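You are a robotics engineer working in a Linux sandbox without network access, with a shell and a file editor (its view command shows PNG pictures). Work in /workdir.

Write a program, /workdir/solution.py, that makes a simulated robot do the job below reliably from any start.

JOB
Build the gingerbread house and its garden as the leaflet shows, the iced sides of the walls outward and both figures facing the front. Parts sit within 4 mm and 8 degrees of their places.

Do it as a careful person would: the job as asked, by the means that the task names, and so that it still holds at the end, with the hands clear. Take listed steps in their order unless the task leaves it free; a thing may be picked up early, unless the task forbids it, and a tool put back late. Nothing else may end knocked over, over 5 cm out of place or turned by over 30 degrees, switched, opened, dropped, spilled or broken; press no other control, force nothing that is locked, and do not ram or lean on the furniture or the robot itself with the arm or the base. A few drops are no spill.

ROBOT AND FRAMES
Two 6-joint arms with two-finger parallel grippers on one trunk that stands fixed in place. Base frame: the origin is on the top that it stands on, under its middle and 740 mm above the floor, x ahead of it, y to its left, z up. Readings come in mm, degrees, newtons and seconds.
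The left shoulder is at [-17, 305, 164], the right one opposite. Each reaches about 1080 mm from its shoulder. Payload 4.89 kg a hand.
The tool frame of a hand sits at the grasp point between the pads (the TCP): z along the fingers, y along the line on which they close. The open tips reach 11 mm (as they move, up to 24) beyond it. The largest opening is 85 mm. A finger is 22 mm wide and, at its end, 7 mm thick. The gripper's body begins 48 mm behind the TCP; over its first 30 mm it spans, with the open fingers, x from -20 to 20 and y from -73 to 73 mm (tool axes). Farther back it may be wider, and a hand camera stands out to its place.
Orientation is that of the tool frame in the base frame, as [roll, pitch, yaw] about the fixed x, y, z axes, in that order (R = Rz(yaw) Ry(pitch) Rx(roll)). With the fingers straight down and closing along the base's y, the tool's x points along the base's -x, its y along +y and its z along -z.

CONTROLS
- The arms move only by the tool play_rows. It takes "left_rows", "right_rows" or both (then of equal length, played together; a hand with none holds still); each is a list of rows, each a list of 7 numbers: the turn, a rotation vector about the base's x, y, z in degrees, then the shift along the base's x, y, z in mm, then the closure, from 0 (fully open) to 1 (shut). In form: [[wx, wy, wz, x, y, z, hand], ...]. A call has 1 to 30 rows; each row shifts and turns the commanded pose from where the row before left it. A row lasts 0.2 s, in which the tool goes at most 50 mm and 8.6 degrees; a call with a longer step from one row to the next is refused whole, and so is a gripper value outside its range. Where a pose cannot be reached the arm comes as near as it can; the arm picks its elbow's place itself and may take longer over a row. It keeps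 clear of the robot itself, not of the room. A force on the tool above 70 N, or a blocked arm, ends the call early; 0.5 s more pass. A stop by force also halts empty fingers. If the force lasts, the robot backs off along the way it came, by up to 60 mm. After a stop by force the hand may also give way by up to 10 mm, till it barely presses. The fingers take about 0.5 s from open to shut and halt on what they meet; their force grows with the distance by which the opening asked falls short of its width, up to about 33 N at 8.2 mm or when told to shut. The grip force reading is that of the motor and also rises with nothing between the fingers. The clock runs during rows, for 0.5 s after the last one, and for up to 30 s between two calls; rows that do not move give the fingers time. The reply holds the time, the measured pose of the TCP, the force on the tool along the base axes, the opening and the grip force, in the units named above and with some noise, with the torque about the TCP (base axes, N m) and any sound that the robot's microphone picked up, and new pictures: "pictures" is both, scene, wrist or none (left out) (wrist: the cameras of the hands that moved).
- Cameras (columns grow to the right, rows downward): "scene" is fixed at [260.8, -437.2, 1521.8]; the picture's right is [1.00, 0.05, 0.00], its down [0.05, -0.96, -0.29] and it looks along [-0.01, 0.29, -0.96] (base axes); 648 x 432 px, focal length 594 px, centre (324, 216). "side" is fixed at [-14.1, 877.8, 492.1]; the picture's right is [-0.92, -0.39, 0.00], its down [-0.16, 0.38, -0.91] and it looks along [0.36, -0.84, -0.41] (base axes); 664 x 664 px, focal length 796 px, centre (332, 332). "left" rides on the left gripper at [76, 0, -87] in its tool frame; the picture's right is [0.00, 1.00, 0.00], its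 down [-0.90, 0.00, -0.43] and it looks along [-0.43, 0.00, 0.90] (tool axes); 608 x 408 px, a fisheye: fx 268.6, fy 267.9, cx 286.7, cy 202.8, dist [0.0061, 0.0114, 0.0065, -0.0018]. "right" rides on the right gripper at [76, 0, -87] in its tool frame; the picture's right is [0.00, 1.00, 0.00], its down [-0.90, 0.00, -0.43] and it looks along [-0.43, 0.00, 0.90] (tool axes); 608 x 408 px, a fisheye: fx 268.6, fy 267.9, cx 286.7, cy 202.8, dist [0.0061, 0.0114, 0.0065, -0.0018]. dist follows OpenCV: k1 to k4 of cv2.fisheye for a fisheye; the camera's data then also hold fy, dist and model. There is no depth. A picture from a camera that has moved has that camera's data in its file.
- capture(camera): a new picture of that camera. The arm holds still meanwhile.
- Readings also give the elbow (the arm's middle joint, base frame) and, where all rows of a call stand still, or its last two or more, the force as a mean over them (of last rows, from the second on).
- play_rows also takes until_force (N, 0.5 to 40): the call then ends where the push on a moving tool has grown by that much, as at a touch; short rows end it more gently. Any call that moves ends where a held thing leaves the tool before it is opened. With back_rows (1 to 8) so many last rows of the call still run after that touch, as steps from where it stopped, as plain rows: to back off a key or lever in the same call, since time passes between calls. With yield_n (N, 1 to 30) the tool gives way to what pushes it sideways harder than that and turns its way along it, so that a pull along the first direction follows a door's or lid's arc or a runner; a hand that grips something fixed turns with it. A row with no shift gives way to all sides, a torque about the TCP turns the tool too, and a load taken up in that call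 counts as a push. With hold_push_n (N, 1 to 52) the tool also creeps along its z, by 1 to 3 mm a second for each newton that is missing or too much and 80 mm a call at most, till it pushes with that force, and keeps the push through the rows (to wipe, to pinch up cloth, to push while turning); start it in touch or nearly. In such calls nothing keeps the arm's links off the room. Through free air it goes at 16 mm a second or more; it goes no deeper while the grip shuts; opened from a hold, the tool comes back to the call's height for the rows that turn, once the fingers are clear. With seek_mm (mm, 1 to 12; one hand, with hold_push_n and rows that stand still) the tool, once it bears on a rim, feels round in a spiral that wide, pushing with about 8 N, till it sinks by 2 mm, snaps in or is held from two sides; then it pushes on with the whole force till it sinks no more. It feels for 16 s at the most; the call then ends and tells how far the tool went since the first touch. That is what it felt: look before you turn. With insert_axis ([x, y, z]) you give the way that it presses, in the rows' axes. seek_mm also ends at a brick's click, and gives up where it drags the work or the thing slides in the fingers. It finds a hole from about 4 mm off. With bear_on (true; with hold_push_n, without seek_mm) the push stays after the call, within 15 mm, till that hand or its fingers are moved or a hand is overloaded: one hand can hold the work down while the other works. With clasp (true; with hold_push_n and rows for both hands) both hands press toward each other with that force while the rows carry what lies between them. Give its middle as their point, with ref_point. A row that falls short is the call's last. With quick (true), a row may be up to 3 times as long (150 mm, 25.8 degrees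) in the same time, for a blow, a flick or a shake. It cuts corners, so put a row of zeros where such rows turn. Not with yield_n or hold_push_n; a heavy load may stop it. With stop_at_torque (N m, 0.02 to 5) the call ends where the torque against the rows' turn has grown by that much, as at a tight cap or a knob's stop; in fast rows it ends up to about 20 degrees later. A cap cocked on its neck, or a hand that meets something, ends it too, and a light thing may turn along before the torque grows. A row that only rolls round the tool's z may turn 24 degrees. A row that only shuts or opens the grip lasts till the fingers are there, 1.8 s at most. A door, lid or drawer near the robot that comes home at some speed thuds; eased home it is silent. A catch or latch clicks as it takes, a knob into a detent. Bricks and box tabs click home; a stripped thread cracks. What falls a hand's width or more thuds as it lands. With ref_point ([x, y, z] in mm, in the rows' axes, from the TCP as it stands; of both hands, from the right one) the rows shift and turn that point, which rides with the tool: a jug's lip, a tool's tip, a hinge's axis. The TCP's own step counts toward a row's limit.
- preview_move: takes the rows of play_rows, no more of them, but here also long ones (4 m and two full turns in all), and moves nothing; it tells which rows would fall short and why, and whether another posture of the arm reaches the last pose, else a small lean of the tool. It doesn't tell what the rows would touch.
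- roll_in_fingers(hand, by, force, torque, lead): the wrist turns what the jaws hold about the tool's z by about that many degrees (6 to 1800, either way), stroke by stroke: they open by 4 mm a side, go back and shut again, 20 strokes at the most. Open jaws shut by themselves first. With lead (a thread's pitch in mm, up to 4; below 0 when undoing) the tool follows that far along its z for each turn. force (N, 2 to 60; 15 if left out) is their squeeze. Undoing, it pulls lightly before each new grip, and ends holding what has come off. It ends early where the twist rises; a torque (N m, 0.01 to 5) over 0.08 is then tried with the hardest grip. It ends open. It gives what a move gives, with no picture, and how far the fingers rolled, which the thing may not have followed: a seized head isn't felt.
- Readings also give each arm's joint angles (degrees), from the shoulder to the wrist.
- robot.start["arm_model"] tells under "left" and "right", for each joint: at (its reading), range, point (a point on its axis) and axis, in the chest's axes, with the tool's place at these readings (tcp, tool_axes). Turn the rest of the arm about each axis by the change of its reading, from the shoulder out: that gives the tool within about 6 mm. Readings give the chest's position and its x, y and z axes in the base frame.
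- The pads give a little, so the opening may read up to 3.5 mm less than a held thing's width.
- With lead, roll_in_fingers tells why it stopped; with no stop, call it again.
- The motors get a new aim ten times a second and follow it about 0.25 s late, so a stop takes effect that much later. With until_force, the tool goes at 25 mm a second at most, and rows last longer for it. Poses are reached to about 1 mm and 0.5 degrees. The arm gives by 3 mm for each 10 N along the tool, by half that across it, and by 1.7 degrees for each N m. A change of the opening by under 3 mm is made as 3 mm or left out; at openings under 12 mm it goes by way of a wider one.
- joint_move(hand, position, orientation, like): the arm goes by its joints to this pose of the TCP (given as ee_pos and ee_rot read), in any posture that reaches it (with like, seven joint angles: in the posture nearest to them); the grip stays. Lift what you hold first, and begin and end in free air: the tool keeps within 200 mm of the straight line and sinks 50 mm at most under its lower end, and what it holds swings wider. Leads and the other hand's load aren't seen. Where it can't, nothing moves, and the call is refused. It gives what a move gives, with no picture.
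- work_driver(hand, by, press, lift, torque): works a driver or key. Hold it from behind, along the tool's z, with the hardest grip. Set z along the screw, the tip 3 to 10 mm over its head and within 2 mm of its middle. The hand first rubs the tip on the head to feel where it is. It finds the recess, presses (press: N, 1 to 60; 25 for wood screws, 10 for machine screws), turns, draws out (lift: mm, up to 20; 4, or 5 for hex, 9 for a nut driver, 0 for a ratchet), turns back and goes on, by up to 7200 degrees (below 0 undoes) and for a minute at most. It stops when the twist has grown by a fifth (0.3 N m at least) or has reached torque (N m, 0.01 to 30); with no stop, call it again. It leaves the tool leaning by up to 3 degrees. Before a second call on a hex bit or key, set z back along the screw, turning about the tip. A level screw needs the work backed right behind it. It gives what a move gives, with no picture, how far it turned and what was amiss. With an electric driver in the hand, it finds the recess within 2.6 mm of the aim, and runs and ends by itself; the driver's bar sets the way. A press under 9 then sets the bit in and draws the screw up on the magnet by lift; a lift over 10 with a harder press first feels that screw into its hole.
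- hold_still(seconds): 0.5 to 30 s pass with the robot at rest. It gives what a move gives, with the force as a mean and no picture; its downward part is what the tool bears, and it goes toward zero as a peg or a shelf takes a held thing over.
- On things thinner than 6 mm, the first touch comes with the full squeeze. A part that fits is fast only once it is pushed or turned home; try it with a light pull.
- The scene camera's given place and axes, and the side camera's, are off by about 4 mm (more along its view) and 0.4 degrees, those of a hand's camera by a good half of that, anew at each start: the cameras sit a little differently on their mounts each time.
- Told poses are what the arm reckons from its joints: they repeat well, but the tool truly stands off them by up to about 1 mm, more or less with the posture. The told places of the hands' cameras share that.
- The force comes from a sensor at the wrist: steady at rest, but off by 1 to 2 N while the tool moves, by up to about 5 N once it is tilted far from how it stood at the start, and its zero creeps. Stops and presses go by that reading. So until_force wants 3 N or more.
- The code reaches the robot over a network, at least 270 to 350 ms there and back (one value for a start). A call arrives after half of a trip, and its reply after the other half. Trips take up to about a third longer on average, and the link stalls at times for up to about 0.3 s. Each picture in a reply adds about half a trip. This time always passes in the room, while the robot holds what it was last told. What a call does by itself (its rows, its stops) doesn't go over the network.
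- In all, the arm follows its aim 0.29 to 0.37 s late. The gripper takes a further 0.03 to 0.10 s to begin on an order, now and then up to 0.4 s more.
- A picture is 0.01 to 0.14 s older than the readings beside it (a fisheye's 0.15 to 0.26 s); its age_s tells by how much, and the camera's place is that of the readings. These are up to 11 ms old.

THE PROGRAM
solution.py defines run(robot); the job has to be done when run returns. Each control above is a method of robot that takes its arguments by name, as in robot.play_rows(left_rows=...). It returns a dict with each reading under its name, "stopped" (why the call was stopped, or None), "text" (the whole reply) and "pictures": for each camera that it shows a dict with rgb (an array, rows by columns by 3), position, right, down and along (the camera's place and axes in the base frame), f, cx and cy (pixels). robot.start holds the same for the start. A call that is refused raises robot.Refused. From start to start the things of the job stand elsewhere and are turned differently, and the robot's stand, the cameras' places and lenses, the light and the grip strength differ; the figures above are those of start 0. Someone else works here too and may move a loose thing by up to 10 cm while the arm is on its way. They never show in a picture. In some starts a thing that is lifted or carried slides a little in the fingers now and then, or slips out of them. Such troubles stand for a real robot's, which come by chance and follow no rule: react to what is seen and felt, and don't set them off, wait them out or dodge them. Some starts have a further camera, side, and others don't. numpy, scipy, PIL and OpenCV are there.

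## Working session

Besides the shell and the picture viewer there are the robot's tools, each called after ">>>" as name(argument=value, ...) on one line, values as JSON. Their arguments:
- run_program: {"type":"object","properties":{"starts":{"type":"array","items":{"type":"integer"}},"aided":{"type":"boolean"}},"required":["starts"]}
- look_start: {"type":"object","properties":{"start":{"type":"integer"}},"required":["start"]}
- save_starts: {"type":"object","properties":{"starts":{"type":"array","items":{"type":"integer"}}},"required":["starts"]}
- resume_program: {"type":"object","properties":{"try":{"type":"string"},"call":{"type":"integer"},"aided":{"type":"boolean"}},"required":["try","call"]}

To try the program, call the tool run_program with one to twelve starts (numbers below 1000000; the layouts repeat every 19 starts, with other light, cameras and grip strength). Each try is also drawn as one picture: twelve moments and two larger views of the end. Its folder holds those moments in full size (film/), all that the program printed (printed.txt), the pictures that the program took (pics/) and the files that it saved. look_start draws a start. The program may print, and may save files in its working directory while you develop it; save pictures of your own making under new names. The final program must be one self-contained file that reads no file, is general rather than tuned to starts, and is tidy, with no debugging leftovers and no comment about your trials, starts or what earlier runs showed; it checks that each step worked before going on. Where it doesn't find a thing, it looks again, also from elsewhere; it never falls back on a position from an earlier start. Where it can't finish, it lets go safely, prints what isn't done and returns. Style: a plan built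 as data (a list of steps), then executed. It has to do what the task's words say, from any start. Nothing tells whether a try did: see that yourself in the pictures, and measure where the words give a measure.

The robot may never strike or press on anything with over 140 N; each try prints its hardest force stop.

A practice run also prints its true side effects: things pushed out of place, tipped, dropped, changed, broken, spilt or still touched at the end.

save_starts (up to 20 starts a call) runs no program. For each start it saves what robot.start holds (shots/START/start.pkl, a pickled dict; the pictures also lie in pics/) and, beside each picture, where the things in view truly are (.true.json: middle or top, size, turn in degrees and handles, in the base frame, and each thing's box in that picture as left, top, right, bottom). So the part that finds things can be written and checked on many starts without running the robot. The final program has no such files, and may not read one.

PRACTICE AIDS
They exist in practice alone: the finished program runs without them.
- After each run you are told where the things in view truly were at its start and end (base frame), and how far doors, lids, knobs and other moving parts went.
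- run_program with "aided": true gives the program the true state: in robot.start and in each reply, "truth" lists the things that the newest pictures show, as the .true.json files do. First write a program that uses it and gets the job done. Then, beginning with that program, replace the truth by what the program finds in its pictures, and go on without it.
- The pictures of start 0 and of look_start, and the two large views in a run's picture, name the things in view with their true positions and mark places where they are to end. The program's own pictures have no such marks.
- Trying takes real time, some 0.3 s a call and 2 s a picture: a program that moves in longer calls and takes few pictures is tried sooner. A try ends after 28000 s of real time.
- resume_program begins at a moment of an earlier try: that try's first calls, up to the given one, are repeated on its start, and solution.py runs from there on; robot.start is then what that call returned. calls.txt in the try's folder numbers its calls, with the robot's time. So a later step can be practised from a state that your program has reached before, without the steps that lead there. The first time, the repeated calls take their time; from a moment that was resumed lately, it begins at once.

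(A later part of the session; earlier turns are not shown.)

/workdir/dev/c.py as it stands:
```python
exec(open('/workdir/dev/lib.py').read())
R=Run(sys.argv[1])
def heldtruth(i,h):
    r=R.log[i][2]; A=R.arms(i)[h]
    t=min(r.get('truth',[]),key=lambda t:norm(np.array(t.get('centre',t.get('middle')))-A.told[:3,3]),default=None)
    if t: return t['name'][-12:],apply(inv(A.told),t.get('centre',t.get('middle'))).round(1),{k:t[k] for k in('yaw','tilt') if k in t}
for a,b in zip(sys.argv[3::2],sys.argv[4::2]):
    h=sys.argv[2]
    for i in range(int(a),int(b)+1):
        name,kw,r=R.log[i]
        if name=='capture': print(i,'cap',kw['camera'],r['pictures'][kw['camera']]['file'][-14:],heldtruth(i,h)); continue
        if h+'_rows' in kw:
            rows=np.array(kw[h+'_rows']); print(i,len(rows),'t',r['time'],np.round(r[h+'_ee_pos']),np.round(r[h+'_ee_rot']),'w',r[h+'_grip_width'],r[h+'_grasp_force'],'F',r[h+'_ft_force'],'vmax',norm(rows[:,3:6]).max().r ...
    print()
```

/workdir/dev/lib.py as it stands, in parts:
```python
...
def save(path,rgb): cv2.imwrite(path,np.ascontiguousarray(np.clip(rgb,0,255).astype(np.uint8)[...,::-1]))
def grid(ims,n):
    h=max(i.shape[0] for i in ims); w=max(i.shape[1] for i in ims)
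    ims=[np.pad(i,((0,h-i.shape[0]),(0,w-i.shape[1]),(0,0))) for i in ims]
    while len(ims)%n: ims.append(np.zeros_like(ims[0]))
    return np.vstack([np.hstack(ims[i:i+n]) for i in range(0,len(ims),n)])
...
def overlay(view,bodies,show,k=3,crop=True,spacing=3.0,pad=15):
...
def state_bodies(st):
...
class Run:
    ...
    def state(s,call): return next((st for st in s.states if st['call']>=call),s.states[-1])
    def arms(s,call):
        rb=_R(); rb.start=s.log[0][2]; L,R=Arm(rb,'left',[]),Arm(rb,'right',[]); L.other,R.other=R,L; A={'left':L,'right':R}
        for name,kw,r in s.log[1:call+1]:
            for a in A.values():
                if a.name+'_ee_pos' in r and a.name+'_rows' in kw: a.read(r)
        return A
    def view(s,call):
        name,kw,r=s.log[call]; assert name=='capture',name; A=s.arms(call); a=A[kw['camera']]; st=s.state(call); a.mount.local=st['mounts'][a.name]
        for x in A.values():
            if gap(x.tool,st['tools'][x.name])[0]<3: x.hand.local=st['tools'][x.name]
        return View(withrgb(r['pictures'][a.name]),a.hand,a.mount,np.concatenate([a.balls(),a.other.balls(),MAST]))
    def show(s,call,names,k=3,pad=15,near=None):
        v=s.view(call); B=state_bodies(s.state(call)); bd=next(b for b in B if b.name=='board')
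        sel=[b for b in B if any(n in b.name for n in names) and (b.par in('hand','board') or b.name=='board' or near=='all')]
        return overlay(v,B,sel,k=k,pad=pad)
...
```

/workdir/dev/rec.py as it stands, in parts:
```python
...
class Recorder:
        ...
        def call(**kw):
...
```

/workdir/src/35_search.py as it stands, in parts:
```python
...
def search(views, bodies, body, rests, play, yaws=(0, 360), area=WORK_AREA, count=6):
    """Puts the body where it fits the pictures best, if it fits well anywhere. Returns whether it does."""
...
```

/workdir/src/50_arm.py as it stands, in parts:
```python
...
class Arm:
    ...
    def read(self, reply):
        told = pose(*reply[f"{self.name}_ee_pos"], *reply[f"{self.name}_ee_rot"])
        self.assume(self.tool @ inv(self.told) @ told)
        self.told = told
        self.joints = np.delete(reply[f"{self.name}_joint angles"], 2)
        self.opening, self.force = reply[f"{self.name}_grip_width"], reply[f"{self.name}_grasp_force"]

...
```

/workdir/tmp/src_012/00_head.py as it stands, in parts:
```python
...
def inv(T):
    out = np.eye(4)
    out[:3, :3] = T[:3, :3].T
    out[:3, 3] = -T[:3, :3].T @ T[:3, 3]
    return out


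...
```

```bash
cd /workdir; export OMP_NUM_THREADS=1; cat dev/short.py; cat > dev/e2.py <<'E'
import pickle,re,glob,numpy as np
for run in sorted(glob.glob('/workdir/runs/0*')):
    try: L=pickle.load(open(run+'/rec.pkl','rb'))
    except Exception: continue
    for i,(n,kw,r) in enumerate(L):
        for h in ('left','right'):
            if n=='play_rows' and h+'_rows' in kw and (r[h+'_joint angles'][3]>156.7 or 'short' in r['text']):
                print(run[-11:],i,h,r[h+'_joint angles'],r[h+'_ee_pos'],[l[:330] for l in r['text'].splitlines() if 'short' in l or 'could' in l])
E
python3 dev/e2.py | cut -c1-520 | tail -20
```

```text
exec(open('/workdir/dev/lib.py').read())
for d in sorted(glob.glob('/workdir/runs/'+sys.argv[1])):
    R=Run(d.split('/')[-1])
    for i,(name,kw,r) in enumerate(R.log):
        for l in r.get('text','').splitlines():
            if 'reach' in l and name=='play_rows':
                h=l.split()[0]; A=R.arms(i); arm=A[h]; q=arm.joints[None]
                points,tools=skeleton(arm.side,q); links=link_balls(points); bulk=arm.bulk(q); hands=bulk[:,np.count_nonzero(LINK_OF_BALL):]; wrist=np.concatenate([links[:,LINK_OF_BALL>6],hands],1)
                print(d[-7:],i,h,l[l.index('(row'):][:110],q[0].round(),arm.told[:3,3].round(),'mast',room_between(bulk,MAST[None]).round(),'w-base',(room_between(wrist,links[:,LINK_OF_BALL<3])-SELF_ROOM).round(),'h-fore',(room_between(hands,links[:,LINK_OF_BALL==4])-SELF_ROOM).round(),'other',arm.room_to_other(q,arm.other.joints).round())
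/012_start3 202 left [-15.8, -35.9, 0.0, 158.7, 120.1, 101.5, -75.4] [246.1, 384.0, 54.5] []
/012_start3 203 left [-15.8, -35.9, 0.0, 158.7, 120.1, 101.5, -75.4] [246.1, 384.0, 54.5] []
/012_start3 204 left [-15.8, -35.9, 0.0, 158.7, 120.1, 101.5, -75.4] [246.1, 384.0, 54.5] []
/012_start3 264 left [-15.9, -35.7, 0.0, 158.8, 120.1, 101.7, 104.1] [245.3, 384.2, 53.4] ["left hand out of reach, approached as far as the arm can: row 8 (row 8: the arm would meet the robot's body; short by 3.0 mm and 0.0 degrees)"]
/012_start3 265 left [-16.4, -35.7, 0.0, 158.6, 119.8, 101.3, 103.6] [245.3, 384.3, 53.4] []
/012_start3 266 left [-16.4, -35.7, 0.0, 158.6, 119.8, 101.3, 103.6] [245.3, 384.3, 53.4] []
/012_start3 267 left [-16.4, -35.7, 0.0, 158.6, 119.8, 101.3, 103.6] [245.3, 384.3, 53.4] []
/012_start3 268 left [-16.4, -35.7, 0.0, 158.6, 119.8, 101.3, 103.6] [245.3, 384.3, 53.4] []
/012_start3 269 left [-16.4, -35.7, 0.0, 158.6, 119.8, 101.3, 103.6] [245.3, 384.3, 53.4] []
/012_start3 270 left [-16.4, -35.7, 0.0, 158.6, 119.8, 101.3, 103.6] [245.3, 384.3, 53.4] []
/012_start3 271 left [-16.4, -35.7, 0.0, 158.6, 119.8, 101.3, 103.6] [245.3, 384.3, 53.4] []
/012_start3 272 left [-16.4, -35.7, 0.0, 158.6, 119.8, 101.3, 103.6] [245.3, 384.3, 53.4] []
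/012_start3 273 left [-16.4, -35.7, 0.0, 158.6, 119.8, 101.3, 103.6] [245.3, 384.3, 53.4] []
/012_start3 274 left [-16.4, -35.7, 0.0, 158.6, 119.8, 101.3, 103.6] [245.3, 384.3, 53.4] []
/012_start3 335 left [-20.8, -31.0, 0.0, 157.5, 118.7, 98.7, 129.7] [246.9, 386.9, 44.4] []
/012_start3 336 left [-20.8, -31.1, 0.0, 157.5, 118.7, 98.7, 129.7] [247.0, 386.9, 44.6] []
/012_start3 422 left [39.1, -30.1, 0.0, 158.9, 190.3, 95.7, -105.5] [263.7, 112.5, 259.2] ["left hand out of reach, approached as far as the arm can: row 26 (row 26: the arm would meet the robot's body; short by 5.0 mm and 2.0 degrees)"]
/012_start3 423 left [39.4, -29.4, 0.0, 159.0, 191.1, 96.0, -105.2] [263.1, 111.8, 256.9] ["left hand out of reach, approached as far as the arm can: row 1 (row 1: the arm would meet the robot's body; short by 27.0 mm and 4.0 degrees)"]
/013_start9 637 right [52.0, 20.5, 0.0, 159.3, 230.2, 82.6, -9.7] [175.0, -4.1, 93.9] []
/013_start9 682 right [57.1, 8.6, 0.0, 70.4, 91.9, 69.3, -53.8] [199.4, 200.0, 459.8] ['right hand out of reach, approached as far as the arm can: row 12 (row 12: the arm would meet the other arm; short by 5.0 mm and 1.0 degrees)']
```

```bash
cd /workdir; export OMP_NUM_THREADS=1; sed -n '/^\[66[5-9]/,/^\[69/p' runs/013_start9/log.txt | cut -c1-160 | head -20; python3 - <<'E'
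import pickle,numpy as np
L=pickle.load(open('/workdir/runs/013_start9/rec.pkl','rb'))
for i in range(672,686):
    n,kw,r=L[i]
    for h in ('left','right'):
        if h+'_rows' in kw: print(i,h,len(kw[h+'_rows']),r['time'],r[h+'_ee_pos'],r[h+'_joint angles'],r['stopped'])
print(L[682][2]['text'][-600:]); print(L[681][2]['text'][-600:])
E
```

```text
[668 p258 t1740]    fit 2 board 0.69/842 [ 0.2 -0.  -0.   0.  -0.   0. ]; tray 0.61/421 [ 0.3  0.   0.  -0.   0.  -0.1]; fence 0.41/339 [ 0.2  0.7 -0.3  0.3  0.
[668 p258 t1740]   placed left fence off by [ 0.2  0.7 -0.3  0.3  0.4  0.1]
[668 p258 t1740] STEP right fence 0
[668 p258 t1740]   chose rack [336.  509.9   7.1  -0.   -0.2 -88.4] cost 5.9 cpu 7
[668 p258 t1740]   pick left fence [186.1 501.7   7.3  -0.   -0.2 -88.4] grip 2 tilt 36 tool in part [  0.    4.6  30.3 180.  -36.  -90. ]
[673 p259 t1768]    fit 1 tray 0.81/386 [ 2.   1.   0.  -0.   0.  -0.1]; fence 0.66/165 [ 0.1 -0.1 -0.6  0.7  0.1 -0. ] cpu 0.2
[675 p260 t1771]    fit 2 tray 0.81/674 [ 0.1 -0.1 -0.  -0.   0.   0. ]; fence 0.60/401 [-0.1  0.1 -0.7 -0.5  0.3 -0. ] cpu 0.3
[677 p260 t1777]    felt [1.0, -0.8, 1.5]
[678 p260 t1778]    grip 70.0 -> 71.1 4.8
[682 p261 t1788] SETBACK the right arm did not arrive (it fell short)
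[694 p264 t1816] survey lost [] cpu 16
672 left 3 1767.6 [243.7, 504.0, 109.9] [-38.5, -13.6, 0.0, 137.9, 94.0, 110.7, -31.4] None
674 left 7 1770.6 [212.1, 500.3, 66.7] [-42.1, -13.9, 0.0, 146.5, 103.9, 112.2, -34.9] None
676 left 6 1773.5 [213.2, 499.6, 66.0] [-41.9, -13.6, 0.0, 146.4, 104.0, 112.1, -34.6] None
677 left 11 1776.6 [191.5, 500.5, 36.2] [-44.7, -11.9, 0.0, 152.2, 112.8, 114.0, -37.6] None
678 left 3 1778.3 [191.6, 500.5, 36.4] [-44.7, -11.9, 0.0, 152.1, 112.8, 114.0, -37.5] None
679 left 8 1780.8 [191.5, 499.9, 70.9] [-44.7, -18.7, 0.0, 149.0, 102.8, 114.0, -37.5] None
680 left 9 1783.6 [340.2, 509.8, 75.5] [-30.6, 4.7, 0.0, 127.3, 99.8, 106.5, -24.3] None
682 right 28 1788.2 [199.4, 200.0, 459.8] [57.1, 8.6, 0.0, 70.4, 91.9, 69.3, -53.8] None
683 right 20 1793.2 [333.3, -230.2, 377.7] [9.3, -17.6, 0.0, 97.8, 67.2, 87.8, 9.1] None
684 right 3 1795.1 [333.4, -230.2, 377.7] [9.4, -17.6, 0.0, 97.8, 67.2, 87.9, 9.1] None
.4, 200.0, 459.8]
right_ee_rot: [178.4, 24.2, -67.1]
right_ft_force: [0.1, -1.8, -0.5]
right_wrist_torque: [0.24, -0.04, -0.04]
right_grip_width: 15.6
right_grasp_force: 0.1
right_joint angles: [57.1, 8.6, 0.0, 70.4, 91.9, 69.3, -53.8]
right_elbow: [89.0, -362.9, 583.9]
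right hand out of reach, approached as far as the arm can: row 12 (row 12: the arm would meet the other arm; short by 5.0 mm and 1.0 degrees)
right joints allow a turn about the tool's z of: [0.0, 0.0]
chest position: [-0.1, 0.0, 163.8]
chest axes: [[1.0, 0.0, 0.0], [0.0, 1.0, 0.0], [0.0, 0.0, 1.0]]
head pan, tilt: [16.4, 61.4]
taken
```

```bash
cd /workdir; export OMP_NUM_THREADS=1; awk '/STEP snowman 0/,/STEP orange/' runs/013_start8/log.txt | grep -vE "^\[[^]]*\]        " | sed -E 's/; (wall|gable|roof panel|candy stick|gingerbread man) [0-9.]+\/[0-9]+ //g' | cut -c1-190 | head -42
```

```text
[382 p148 t969] STEP snowman 0
[382 p148 t969]   chose snowman [287.6 112.8  11.9   0.1  -0.   10.1] cost 4.3 cpu 1
[382 p148 t969]   pick right snowman [ 304.8 -217.7    8.     0.     0.   -87. ] grip 0 tilt 12 tool in part [  3.1  -0.   68.6 180.   12.    0. ]
[385 p149 t979]    fit 1 tray 0.58/502 [ 1.  -1.2 -0.  -0.  -0.  -0.1]; snowman 0.77/79 [-0.3  0.3  0.   0.1 -0.1  0.1] cpu 0.1
[387 p150 t982]    fit 2 tray 0.55/1049 [ 0.2  0.1  0.  -0.  -0.   0. ]; snowman 0.70/185 [-1.2 -0.2  0.2 -0.3  0.2 -0.3] cpu 0.3
[389 p150 t988]    felt [0.5, -1.0, -0.1]
[390 p150 t990]    grip 6.5 -> 6.8 4.6
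[396 p152 t1011]    fit 2 board 0.80/1481 [ 0.1 -0.8  0.  -0.  -0.   0. ]; snowman 0.57/115  cpu 1.6
[396 p152 t1011]    held doubt [-3.   0.2 -1.   0.1  3.8  0. ] w 6.8 4.9 on board [ 40.4 -56.7  51.8   0.3  -3.7   0.2] cpu 2.9
[397 p152 t1017]    felt [1.2, -0.8, 0.0]
[399 p154 t1017]    fit 2 board 0.78/1546 [ 0.2  0.2  0.  -0.  -0.   0. ]; snowman 0.55/114 ; forked tree half 0.64/253 ; pointed tree half 0.57/372  cpu 1.8
[399 p154 t1017]    held  [ 0.3  0.  -0.4  0.  -0.1 -0. ] w 6.8 5.0 on board [ 40.1 -57.9  28.3  -0.    0.1   0.2] cpu 1.8
[400 p154 t1023]    stopped: stopped in row 8 (right hand): the force on the tool changed by as much as was asked; the commanded pose now lies on the row's line, as far along as the tool got
[402 p156 t1023]    fit 2 board 0.76/1543 [-0.1 -0.1  0.  -0.  -0.   0. ]; snowman 0.51/103 ; forked tree half 0.64/270 ; pointed tree half 0.53/376  cpu 1.9
[402 p156 t1023]    held doubt [-0.4  0.   0.1 -0.   2.1  0.1] w 6.8 4.4 on board [ 41.5 -57.9  14.1  -0.1  -2.   -0.3] cpu 3.2
[403 p156 t1029]    felt [1.2, -0.9, -1.1]
[404 p156 t1031]    stopped: stopped in row 7 (right hand): the force on the tool changed by as much as was asked; the commanded pose now lies on the row's line, as far along as the tool got
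[406 p158 t1031]    fit 2 board 0.77/1514 [ 0. -0.  0.  0. -0. -0.]; snowman 0.56/115 ; forked tree half 0.64/264 ; pointed tree half 0.53/376  cpu 1.8
[406 p158 t1031]    held doubt [ 0.  -0.1 -0.5  0.3  0.4 -0.2] w 6.8 4.8 on board [ 40.5 -58.1  21.6   0.1  -0.3   0.3] cpu 3.1
[407 p158 t1038]    felt [1.0, -1.1, -0.3]
[408 p158 t1040]    stopped: stopped in row 9 (right hand): the force on the tool changed by as much as was asked; the commanded pose now lies on the row's line, as far along as the tool got
[410 p160 t1040]    fit 2 board 0.77/1575 [-0. -0. -0. -0. -0.  0.]; snowman 0.56/114 ; forked tree half 0.65/267 ; pointed tree half 0.53/368  cpu 1.9
[410 p160 t1040]    held doubt [ 0.4  0.  -0.5  0.  -0.8 -0. ] w 6.8 5.2 on board [ 40.3 -57.8  21.3   0.    0.8  -0.2] cpu 3.2
[411 p160 t1046]    felt [1.2, -1.0, -0.5]
[411 p160 t1046] SETBACK the snowman does not go into its place
[412 p160 t1050]    felt [1.3, -1.0, -0.9]
[416 p161 t1060] survey lost [] cpu 1
[416 p161 t1060] STEP snowman 1
[420 p163 t1070]    fit 2 board 0.79/1595 [ 0.2 -0.3  0.  -0.  -0.   0.1]; snowman 0.51/125  cpu 1.6
[420 p163 t1070]    held doubt [-0.8  0.1  1.2  0.1  1.5  0. ] w 6.8 4.6 on board [ 39.3 -57.1  49.8   0.2  -1.2  -0.3] cpu 2.8
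[421 p163 t1076]    felt [1.1, -1.6, -0.1]
[423 p165 t1076]    fit 2 board 0.78/1598 [ 0.1 -0.  -0.  -0.  -0.   0.1]; snowman 0.52/126 ; forked tree half 0.64/269 ; pointed tree half 0.57/399  cpu 1.8
[423 p165 t1076]    held  [ 0.4 -0.  -0.5  0.   0.3 -0. ] w 6.8 4.7 on board [ 41.5 -58.   28.2   0.1  -0.7   0.2] cpu 1.8
[424 p165 t1081]    stopped: stopped in row 8 (right hand): the force on the tool changed by as much as was asked; the commanded pose now lies on the row's line, as far along as the tool got
[426 p167 t1081]    fit 2 board 0.77/1584 [ 0.   0.1  0.   0.  -0.  -0. ]; snowman 0.52/110 ; forked tree half 0.65/290 ; pointed tree half 0.56/390  cpu 1.7
[426 p167 t1081]    held doubt [ 0.7  0.1  7.9  0.1  9.5 -0. ] w 6.8 4.5 on board [ 47.7 -57.7   6.9   0.3  -9.7   0.2] cpu 2.9
[427 p167 t1087]    felt [1.2, -1.1, -0.9]
[428 p167 t1091]    stopped: stopped in row 11 (right hand): the force on the tool changed by as much as was asked; the commanded pose now lies on the row's line, as far along as the tool go
[430 p169 t1091]    fit 2 board 0.71/1463 [ 0.  -0.  -0.   0.   0.  -0.1]; snowman 0.45/122  cpu 1.3
[430 p169 t1091]    held doubt [ 0.  -0.  -3.2  0.2 -3.6 -0.1] w 6.8 4.5 on board [ 37.3 -57.8  16.4  -0.1   3.7  -0. ] cpu 2.4
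[431 p169 t1096]    felt [1.8, -1.4, -1.2]
[432 p169 t1099]    stopped: stopped in row 9 (right hand): the force on the tool changed by as much as was asked; the commanded pose now lies on the row's line, as far along as the tool got
```

```bash
cd /workdir; export OMP_NUM_THREADS=1; cat > dev/s.py <<'E'
# usage: s.py RUN name[,name] call... : overlays (top: raw, bottom: with model)
exec(open('/workdir/dev/lib.py').read())
R=Run(sys.argv[1]); names=sys.argv[2].split(','); ims=[]
opts=dict(a.split('=') for a in sys.argv[3:] if '=' in a)
for c in [a for a in sys.argv[3:] if '=' not in a]:
    ims.append(R.show(int(c),names,k=int(opts.get('k',4)),pad=int(opts.get('pad',15)),near=opts.get('near')))
save('/workdir/tmp/a.png',grid(ims,int(opts.get('n',4))))
E
python3 dev/s.py 013_start8 snowman 398 399 401 402 405 406 426 430; sed -n '/^def overlay/,/^def render/p' dev/lib.py
```

```text
def overlay(view,bodies,show,k=3,crop=True,spacing=3.0,pad=15):
    im=np.clip(cv2.resize(view.rgb,None,fx=k,fy=k,interpolation=cv2.INTER_CUBIC),0,255).astype(np.uint8); allp=[]
    for b in show:
        e=Edges(view,b,bodies,spacing); e.match(1.5); px,_=e.locate(); allp.append(px)
        for p,w,m in zip(px,e.weights,e.misses()):
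            q=((p+0.5)*k-0.5)*16
            cv2.circle(im,(int(q[0]),int(q[1])),16,(0,200,0) if w>0 and abs(m)<0.6 else (255,255,0) if w>0 else (255,0,255),-1,cv2.LINE_AA,4)
    allp=np.concatenate(allp)
    if crop and len(allp):
        lo=np.maximum(allp.min(0)-pad,0).astype(int)*k; hi=(allp.max(0)+pad).astype(int)*k; im=im[lo[1]:hi[1],lo[0]:hi[0]]
    return im
def render(view,bodies,s=1):
```

View /workdir/tmp/a.png

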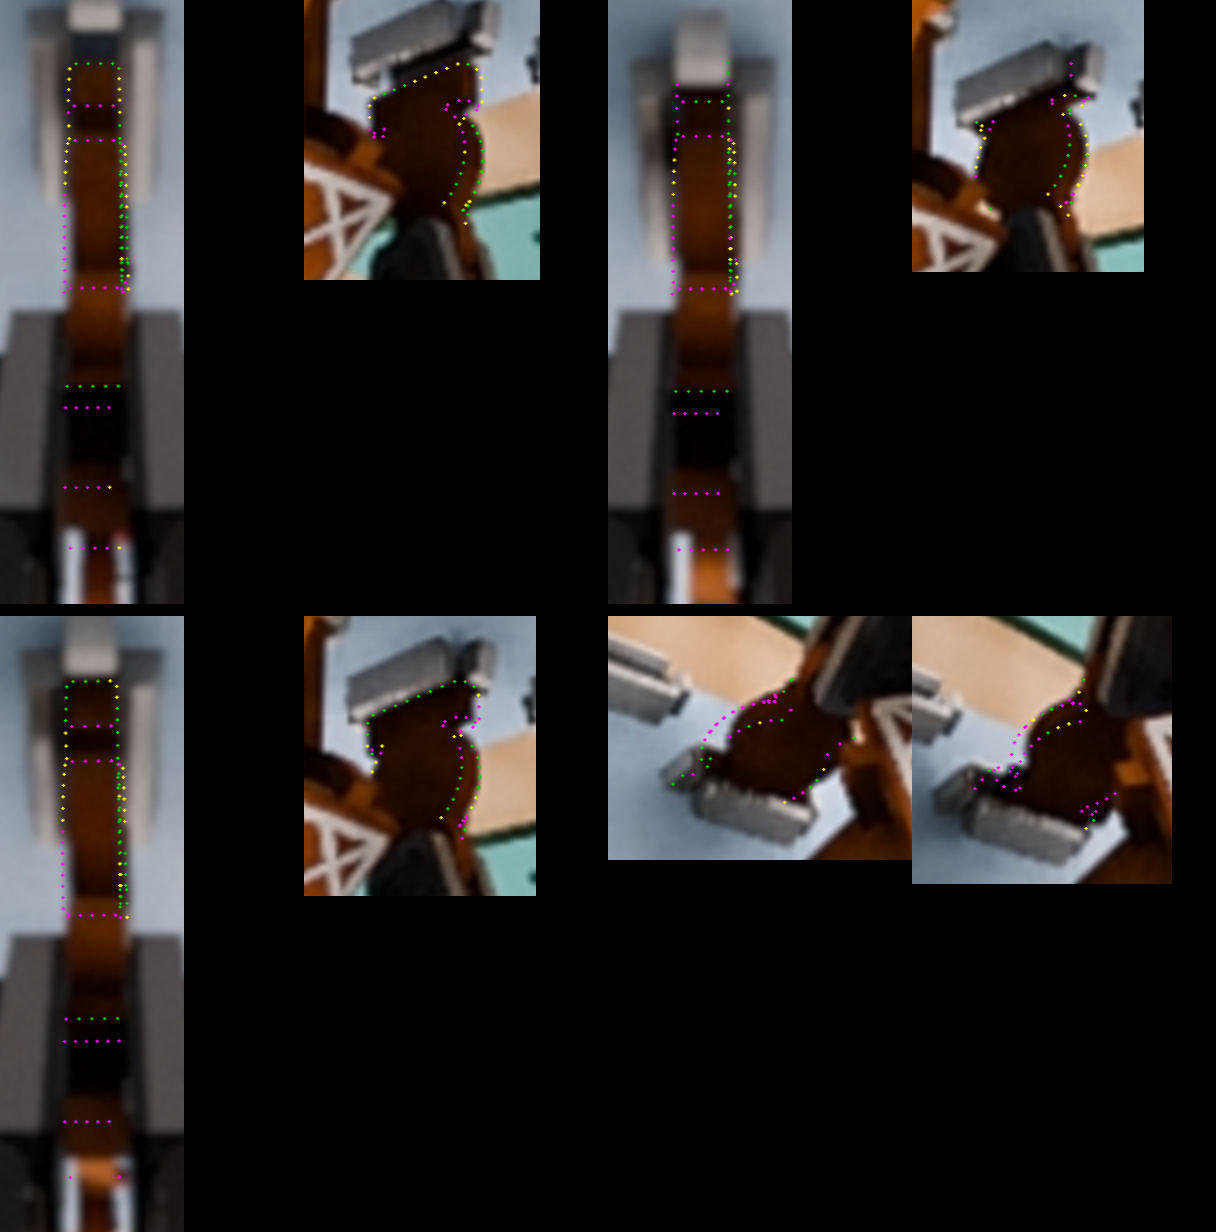

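```bash
cd /workdir; export OMP_NUM_THREADS=1; python3 - <<'E'
import pickle,numpy as np
L=pickle.load(open('/workdir/runs/013_start8/rec.pkl','rb'))
for i in (385,387,392,396,399,402,406,410,420,423,426,430):
    r=L[i][2]; print(i,L[i][0],[t for t in r.get('truth',[]) if 'snow' in t['name']])
E
python3 dev/c.py 013_start8 right 389 411 | cut -c1-170
```

```text
385 capture [{'name': 'snowman biscuit', 'centre': [305.0, -218.0, 41.0], 'size': [32.0, 7.0, 66.0], 'yaw': -87.0, 'tilt': 0, 'foot_top_z': [8.0, 74.0]}]
387 capture [{'name': 'snowman biscuit', 'centre': [305.0, -218.0, 41.0], 'size': [32.0, 7.0, 66.0], 'yaw': -87.0, 'tilt': 0, 'foot_top_z': [8.0, 74.0]}]
392 play_rows [{'name': 'snowman biscuit', 'centre': [305.0, -218.0, 77.0], 'size': [32.0, 7.0, 66.0], 'yaw': -88.0, 'tilt': 0, 'foot_top_z': [44.0, 110.0]}]
396 capture [{'name': 'snowman biscuit', 'centre': [287.0, 113.0, 84.0], 'size': [32.0, 7.0, 66.0], 'yaw': 10.0, 'tilt': 1, 'foot_top_z': [51.0, 117.0]}]
399 capture [{'name': 'snowman biscuit', 'centre': [289.0, 113.0, 60.0], 'size': [32.0, 7.0, 66.0], 'yaw': 10.0, 'tilt': 4, 'foot_top_z': [26.0, 94.0]}]
402 capture [{'name': 'snowman biscuit', 'centre': [289.0, 113.0, 46.0], 'size': [32.0, 7.0, 66.0], 'yaw': 10.0, 'tilt': 3, 'foot_top_z': [12.0, 80.0]}]
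406 capture [{'name': 'snowman biscuit', 'centre': [289.0, 113.0, 53.0], 'size': [32.0, 7.0, 66.0], 'yaw': 10.0, 'tilt': 4, 'foot_top_z': [19.0, 87.0]}]
410 capture [{'name': 'snowman biscuit', 'centre': [289.0, 113.0, 52.0], 'size': [32.0, 7.0, 66.0], 'yaw': 10.0, 'tilt': 4, 'foot_top_z': [18.0, 86.0]}]
420 capture [{'name': 'snowman biscuit', 'centre': [288.0, 113.0, 82.0], 'size': [32.0, 7.0, 66.0], 'yaw': 10.0, 'tilt': 3, 'foot_top_z': [48.0, 116.0]}]
423 capture [{'name': 'snowman biscuit', 'centre': [290.0, 113.0, 60.0], 'size': [32.0, 7.0, 66.0], 'yaw': 10.0, 'tilt': 4, 'foot_top_z': [26.0, 94.0]}]
426 capture [{'name': 'snowman biscuit', 'centre': [289.0, 113.0, 46.0], 'size': [32.0, 7.0, 66.0], 'yaw': 10.0, 'tilt': 3, 'foot_top_z': [12.0, 80.0]}]
430 capture [{'name': 'snowman biscuit', 'centre': [288.0, 113.0, 53.0], 'size': [32.0, 7.0, 66.0], 'yaw': 10.0, 'tilt': 13, 'foot_top_z': [17.0, 88.0]}]
389 11 t 988.5 [ 304. -221.   76.] [180.  12. -87.] w 15.6 0.0 F [0.5, -1.0, -0.1] vmax 4.0 0.0 
390 3 t 990.2 [ 304. -221.   76.] [180.  12. -87.] w 6.8 4.6 F [0.2, -1.0, 0.4] vmax 0.0 0.0 
391 8 t 992.7 [ 305. -221.  112.] [180.  12. -87.] w 6.8 4.6 F [0.3, -0.3, -0.5] vmax 9.0 0.0 
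393 18 t 1004.4 [290. 113. 119.] [-180.   12.   10.] w 6.8 4.9 F [0.9, -1.0, -0.2] vmax 32.0 7.0 
394 cap right /438_right.png ('wman biscuit', array([ 4. , -0.4, 34.5]), {'yaw': 10.0, 'tilt': 1})
396 cap left s/440_left.png ('wman biscuit', array([ 4. , -0.4, 34.5]), {'yaw': 10.0, 'tilt': 1})
397 10 t 1017.4 [294. 113.  94.] [180.  16.  10.] w 6.8 5.0 F [1.2, -0.8, 0.0] vmax 4.0 1.0 
398 cap right /443_right.png ('wman biscuit', array([ 4.3, -0.8, 34.5]), {'yaw': 10.0, 'tilt': 4})
399 cap left s/444_left.png ('wman biscuit', array([ 4.3, -0.8, 34.5]), {'yaw': 10.0, 'tilt': 4})
400 8 t 1022.8 [294. 113.  80.] [180.  16.  10.] w 6.8 4.4 F [0.9, -0.6, 0.3] vmax 3.0 0.0 row 8 (right hand): the force on the tool changed
401 cap right /446_right.png ('wman biscuit', array([ 4.3, -0.9, 34.4]), {'yaw': 10.0, 'tilt': 3})
402 cap left s/447_left.png ('wman biscuit', array([ 4.3, -0.9, 34.4]), {'yaw': 10.0, 'tilt': 3})
403 6 t 1029.1 [294. 113.  97.] [180.  16.  10.] w 6.8 4.5 F [1.2, -0.9, -1.1] vmax 3.0 0.0 
404 8 t 1031.3 [295. 113.  87.] [180.  18.  10.] w 6.8 4.8 F [1.0, -0.5, -0.4] vmax 3.0 1.0 row 7 (right hand): the force on the tool changed
405 cap right /450_right.png ('wman biscuit', array([ 4.6, -1.6, 34.3]), {'yaw': 10.0, 'tilt': 4})
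406 cap left s/451_left.png ('wman biscuit', array([ 4.6, -1.6, 34.3]), {'yaw': 10.0, 'tilt': 4})
407 6 t 1037.5 [295. 113. 104.] [180.  18.  10.] w 6.8 4.7 F [1.0, -1.1, -0.3] vmax 3.0 0.0 
408 10 t 1040.1 [296. 113.  86.] [180.  18.  10.] w 6.8 5.2 F [0.9, -1.1, -0.7] vmax 3.0 0.0 row 9 (right hand): the force on the tool changed
409 cap right /454_right.png ('wman biscuit', array([ 4.4, -1.2, 34.4]), {'yaw': 10.0, 'tilt': 4})
410 cap left s/455_left.png ('wman biscuit', array([ 4.4, -1.2, 34.4]), {'yaw': 10.0, 'tilt': 4})
411 6 t 1046.5 [296. 113. 102.] [180.  18.  10.] w 6.8 4.1 F [1.2, -1.0, -0.5] vmax 3.0 0.0 
```

```bash
cd /workdir; cat > dev/h.py <<'E'
import re,glob,sys,collections,numpy as np
D=collections.defaultdict(list)
for f in sorted(glob.glob(f'/workdir/runs/{sys.argv[1]}*/log.txt')):
    s=f.split('start')[1].split('/')[0]; first=False
    for l in open(f):
        m=re.search(r'pick (left|right) ([a-z ]+) \[.*grip (\d)',l)
        if m: kind=m[2][:7]+m[3]; first=True
        m=re.search(r'held doubt \[([^]]*)\]',l)
        if m and first:
            v=np.array(m[1].split(),float); first=False; D[kind].append((s,v))
for k,v in D.items():
    a=np.array([x[1] for x in v]); med=np.median(a,0)
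    print(k,len(v),'median',med.round(1),'abs med',np.median(abs(a),0).round(1),'| big:',*[f'{s}:({x[0]:.0f},{x[2]:.0f},{x[4]:.0f}°)' for s,x in v if np.hypot(x[0],x[2])>2.2 or abs(x[4])>2.5])
E
python3 dev/h.py 013
```

```text
gable0 24 median [ 0.4  0.   0.2 -0.4  0.   0.1] abs med [0.5 0.1 0.4 0.9 0.2 0.4] | big:
wall0 24 median [-0.2  0.2 -0.3  0.1  0.2 -0.1] abs med [0.4 0.2 0.6 0.2 0.4 0.2] | big:
roof pa0 18 median [-0.2  0.2  0.3  0.  -0.2  0. ] abs med [0.3 0.2 0.3 0.3 0.3 0.2] | big: 6:(-1,3,-4°) 9:(0,4,-0°)
roof pa2 2 median [ 0.2  0.6  2.8 -0.4 18.3  0.4] abs med [ 0.2  0.6  2.8  0.4 18.3  0.4] | big: 1:(0,2,18°) 8:(-0,3,19°)
candy s0 9 median [ 0.8  0.1  0.3  0.  -0.8  0. ] abs med [0.8 0.1 0.3 0.  0.8 0.1] | big: 10:(3,2,-2°)
forked 0 20 median [ 0.2  0.  -0.  -0.2  0.8  0.1] abs med [0.4 0.1 0.8 0.4 0.8 0.1] | big: 10:(1,-2,0°)
pointed0 20 median [ 0.4  0.1  0.2  0.   0.2 -0.1] abs med [0.6 0.1 0.4 0.2 0.7 0.1] | big:
gingerb0 16 median [ 0.3  0.1  0.  -0.1  0.   0.1] abs med [0.6 0.1 0.4 0.2 0.4 0.2] | big: 1:(2,2,-7°)
snowman0 11 median [-0.3  0.1 -0.8  0.   0.7  0. ] abs med [0.6 0.1 1.1 0.1 2.1 0. ] | big: 1:(-2,-0,4°) 6:(-0,4,6°) 7:(-0,5,-2°) 8:(-3,-1,4°) 9:(-2,-1,4°)
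orange 3 1 median [-0.3  0.1 -0.4  0.  -1.8  0.3] abs med [0.3 0.1 0.4 0.  1.8 0.3] | big:
orange 1 6 median [-0.6  0.2 -0.4 -1.8  2.7 -3.4] abs med [0.8 0.4 0.8 2.7 2.8 3.4] | big: 1:(-1,1,3°) 10:(1,-1,6°) 10:(1,-3,-2°) 5:(-1,0,4°)
purple 1 7 median [ 0.5  0.5 -0.4  3.5  1.1 -0.9] abs med [0.7 0.5 0.9 3.5 2.9 3.4] | big: 15:(-2,3,1°) 2:(0,-0,-7°) 5:(1,1,3°) 6:(-0,-2,3°) 9:(-0,0,6°)
fence0 17 median [-0.1  0.  -1.4  0.   0.   0. ] abs med [0.2 0.1 1.4 0.2 0.4 0.1] | big: 1:(0,-3,-1°) 2:(0,-3,0°) 4:(0,-4,-0°) 4:(-0,-2,1°) 4:(0,-3,-0°) 4:(2,-5,1°) 9:(-1,-2,-0°)
fence2 5 median [ 0.5  0.1 -1.1  0.  -0.7 -0.3] abs med [0.5 0.4 1.1 0.6 0.7 0.3] | big: 1:(1,-2,-2°) 6:(0,-2,-3°)
purple 3 3 median [-0.9  0.   1.1  0.  -4.3 -0.1] abs med [0.9 0.  1.1 0.  4.3 0.1] | big: 10:(-1,1,-4°) 8:(-1,0,-5°)
purple 0 1 median [-0.4  0.  -1.2  5.8  1.5  1.2] abs med [0.4 0.  1.2 5.8 1.5 1.2] | big:
candy s1 1 median [ 1.5  0.1 -0.5  0.   0.1  0. ] abs med [1.5 0.1 0.5 0.  0.1 0. ] | big:
forked 2 1 median [-0.4  0.1 -0.4 -0.1  0.   0.7] abs med [0.4 0.1 0.4 0.1 0.  0.7] | big:
orange 2 4 median [ 0.   0.  -0.6 -1.   1.8  0. ] abs med [0.4 0.2 0.8 3.8 3.3 2.3] | big: 15:(-1,1,7°) 7:(-0,-0,-4°)
roof pa1 3 median [-0.1  0.4 -0.1 -0.1  0.1 -0.1] abs med [0.4 0.4 0.2 0.1 0.3 0.1] | big:
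orange 0 4 median [ 0.1  0.3  1.  -2.   1.   0.7] abs med [1.2 0.3 1.5 2.  1.3 1.1] | big: 6:(-2,2,1°)
```

```bash
cd /workdir; export OMP_NUM_THREADS=1; cat > dev/s2.py <<'E'
# first in-hand check of a kind: fitted pose and no-slide pose
exec(open('/workdir/dev/lib.py').read())
import re
def firsts(run,name):
    first=False
    for l in open(f'/workdir/runs/{run}/log.txt'):
        c=int(l[1:].split()[0]) if l[0]=='[' else None
        m=re.search(r'pick (left|right) ([a-z ]+) \[.*grip (\d)',l)
        if m: first=name in m[2]; hand=m[1]; g=int(m[3])
        if '   grip ' in l: cg=c
        if 'held doubt' in l and first: first=False; yield hand,g,cg,c
def prior(R,hand,cg,c):
    st=[s for s in R.states if s['call']<=cg][-1]; st2=R.state(c)
    i=next(i for i,b in enumerate(st2['bodies']) if b[2]=='hand')
    A0=R.arms(st['call'])[hand]; A1=R.arms(cg)[hand]
    tool=st['tools'][hand]@inv(A0.told)@A1.told
    return i,st2['tools'][hand]@inv(tool)@st['bodies'][i][1]
if __name__=='__main__':
  ims=[]
  for s in sys.argv[2:]:
    run='013_start'+s; R=Run(run)
    for hand,g,cg,c in list(firsts(run,sys.argv[1]))[:1]:
        i,P=prior(R,hand,cg,c); B=state_bodies(R.state(c)); v=R.view(c)
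        ims.append(overlay(v,B,[B[i]],k=4)); B[i].local=P; ims.append(overlay(v,B,[B[i]],k=4))
  save('/workdir/tmp/a.png',grid(ims,4))
E
python3 dev/s2.py snowman 1 6 7 8 9 10
```

```text
(no output)
```

View /workdir/tmp/a.png

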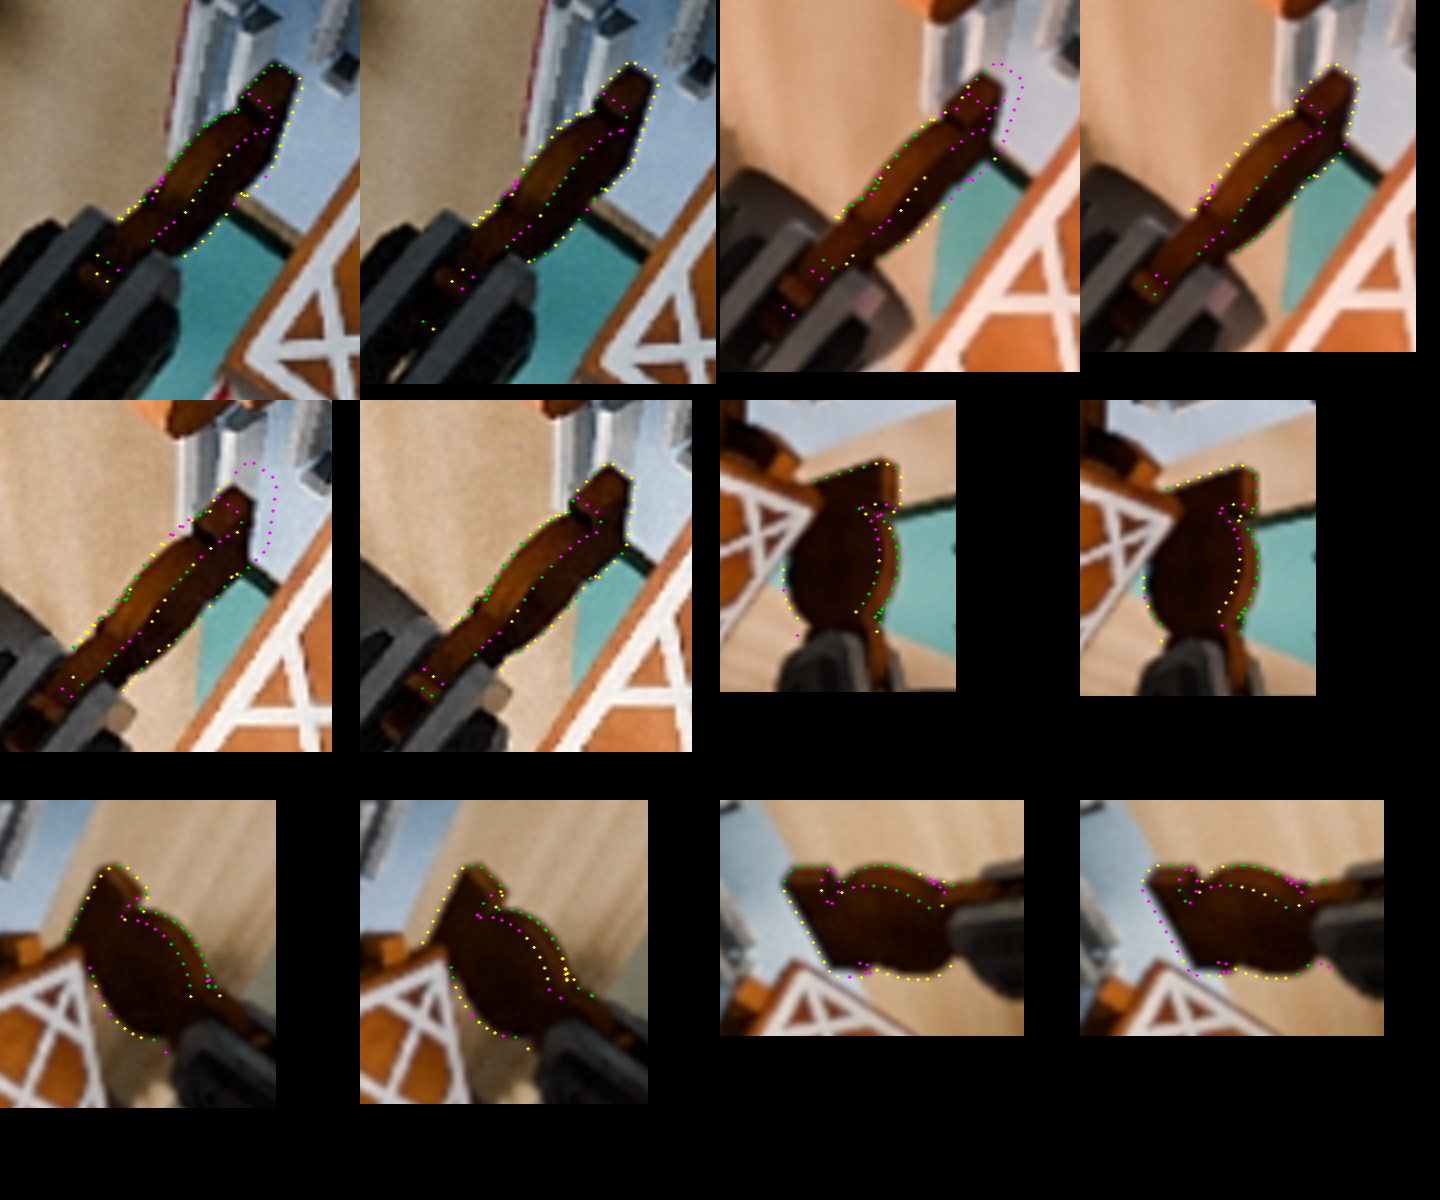

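```bash
cd /workdir; export OMP_NUM_THREADS=1; sed -n 1,30p dev/lib.py | cut -c1-200; cat dev/insp.py; python3 dev/s2.py fence 1 2 4 6 9 10
```

```text
import sys, json, glob, pickle, os, time
for f in sorted(glob.glob('/workdir/src/*.py')):
    exec(compile(open(f).read(), f, 'exec'))
def loadpic(path):
    d=json.load(open(path[:-4]+'.json')); d['rgb']=cv2.imread(path)[...,::-1].copy(); return d
def pics(run,cam=''):
    return sorted(glob.glob(f'{run}/pics/*{cam}.png'))
def save(path,rgb): cv2.imwrite(path,np.ascontiguousarray(np.clip(rgb,0,255).astype(np.uint8)[...,::-1]))
def grid(ims,n):
    h=max(i.shape[0] for i in ims); w=max(i.shape[1] for i in ims)
    ims=[np.pad(i,((0,h-i.shape[0]),(0,w-i.shape[1]),(0,0))) for i in ims]
    while len(ims)%n: ims.append(np.zeros_like(ims[0]))
    return np.vstack([np.hstack(ims[i:i+n]) for i in range(0,len(ims),n)])
def rect(view,T,x0,x1,y0,y1,res,step=10,plane='xy'):
    u,v=np.meshgrid(np.arange(x0,x1,res),np.arange(y1,y0,-res))
    P=np.stack([u,v,0*u],-1) if plane=='xy' else np.stack([u,0*u,v],-1)
    px=view.project(apply(T,P)).astype(np.float32)
    im=np.clip(cv2.remap(view.rgb,px[...,0],px[...,1],cv2.INTER_CUBIC),0,255).astype(np.uint8)
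    if step:
        for x in range(int(np.ceil(x0/step))*step,int(x1),step):
            a=int(round((x-x0)/res)); cv2.putText(im,str(x),(a-10,12),0,0.33,(0,0,0),1)
            for y in range(int(np.floor(y1/step))*step,int(y0),-step): cv2.circle(im,(a,int(round((y1-y)/res))),1,(255,0,255),-1)
        for y in range(int(np.floor(y1/step))*step,int(y0),-step): cv2.putText(im,str(y),(2,int((y1-y)/res)+4),0,0.33,(0,0,0),1)
    return im
def overlay(view,bodies,show,k=3,crop=True,spacing=3.0,pad=15):
    im=np.clip(cv2.resize(view.rgb,None,fx=k,fy=k,interpolation=cv2.INTER_CUBIC),0,255).astype(np.uint8); allp=[]
    for b in show:
        e=Edges(view,b,bodies,spacing); e.match(1.5); px,_=e.locate(); allp.append(px)
        for p,w,m in zip(px,e.weights,e.misses()):
            q=((p+0.5)*k-0.5)*16
# replay: the survey + inspect code on recorded pictures (smoke test)
exec(open('/workdir/dev/lib.py').read())
R=Run('012_start11'); rb=_R(); rb.start=R.log[0][2]; B=Builder(rb)
caps=[i for i,(n,k,r) in enumerate(R.log) if n=='capture'][:4]; V=[R.view(i) for i in caps]
for v,c in zip(V,caps):
    a=B.arms[R.log[c][1]['camera']=='right']; v.mount=a.mount
t=time.time(); print([b.name for b in B.survey(V)],time.time()-t)
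for b in B.bodies:
    if not b.parent: print(b.name,show6(b.world))
part=B.parts[-1]; views=[R.view(564),R.view(566)]; B.watch=lambda *a,**k:[views.pop()]
t=time.time(); B.inspect(part); print(show6(part.world),time.time()-t)
```

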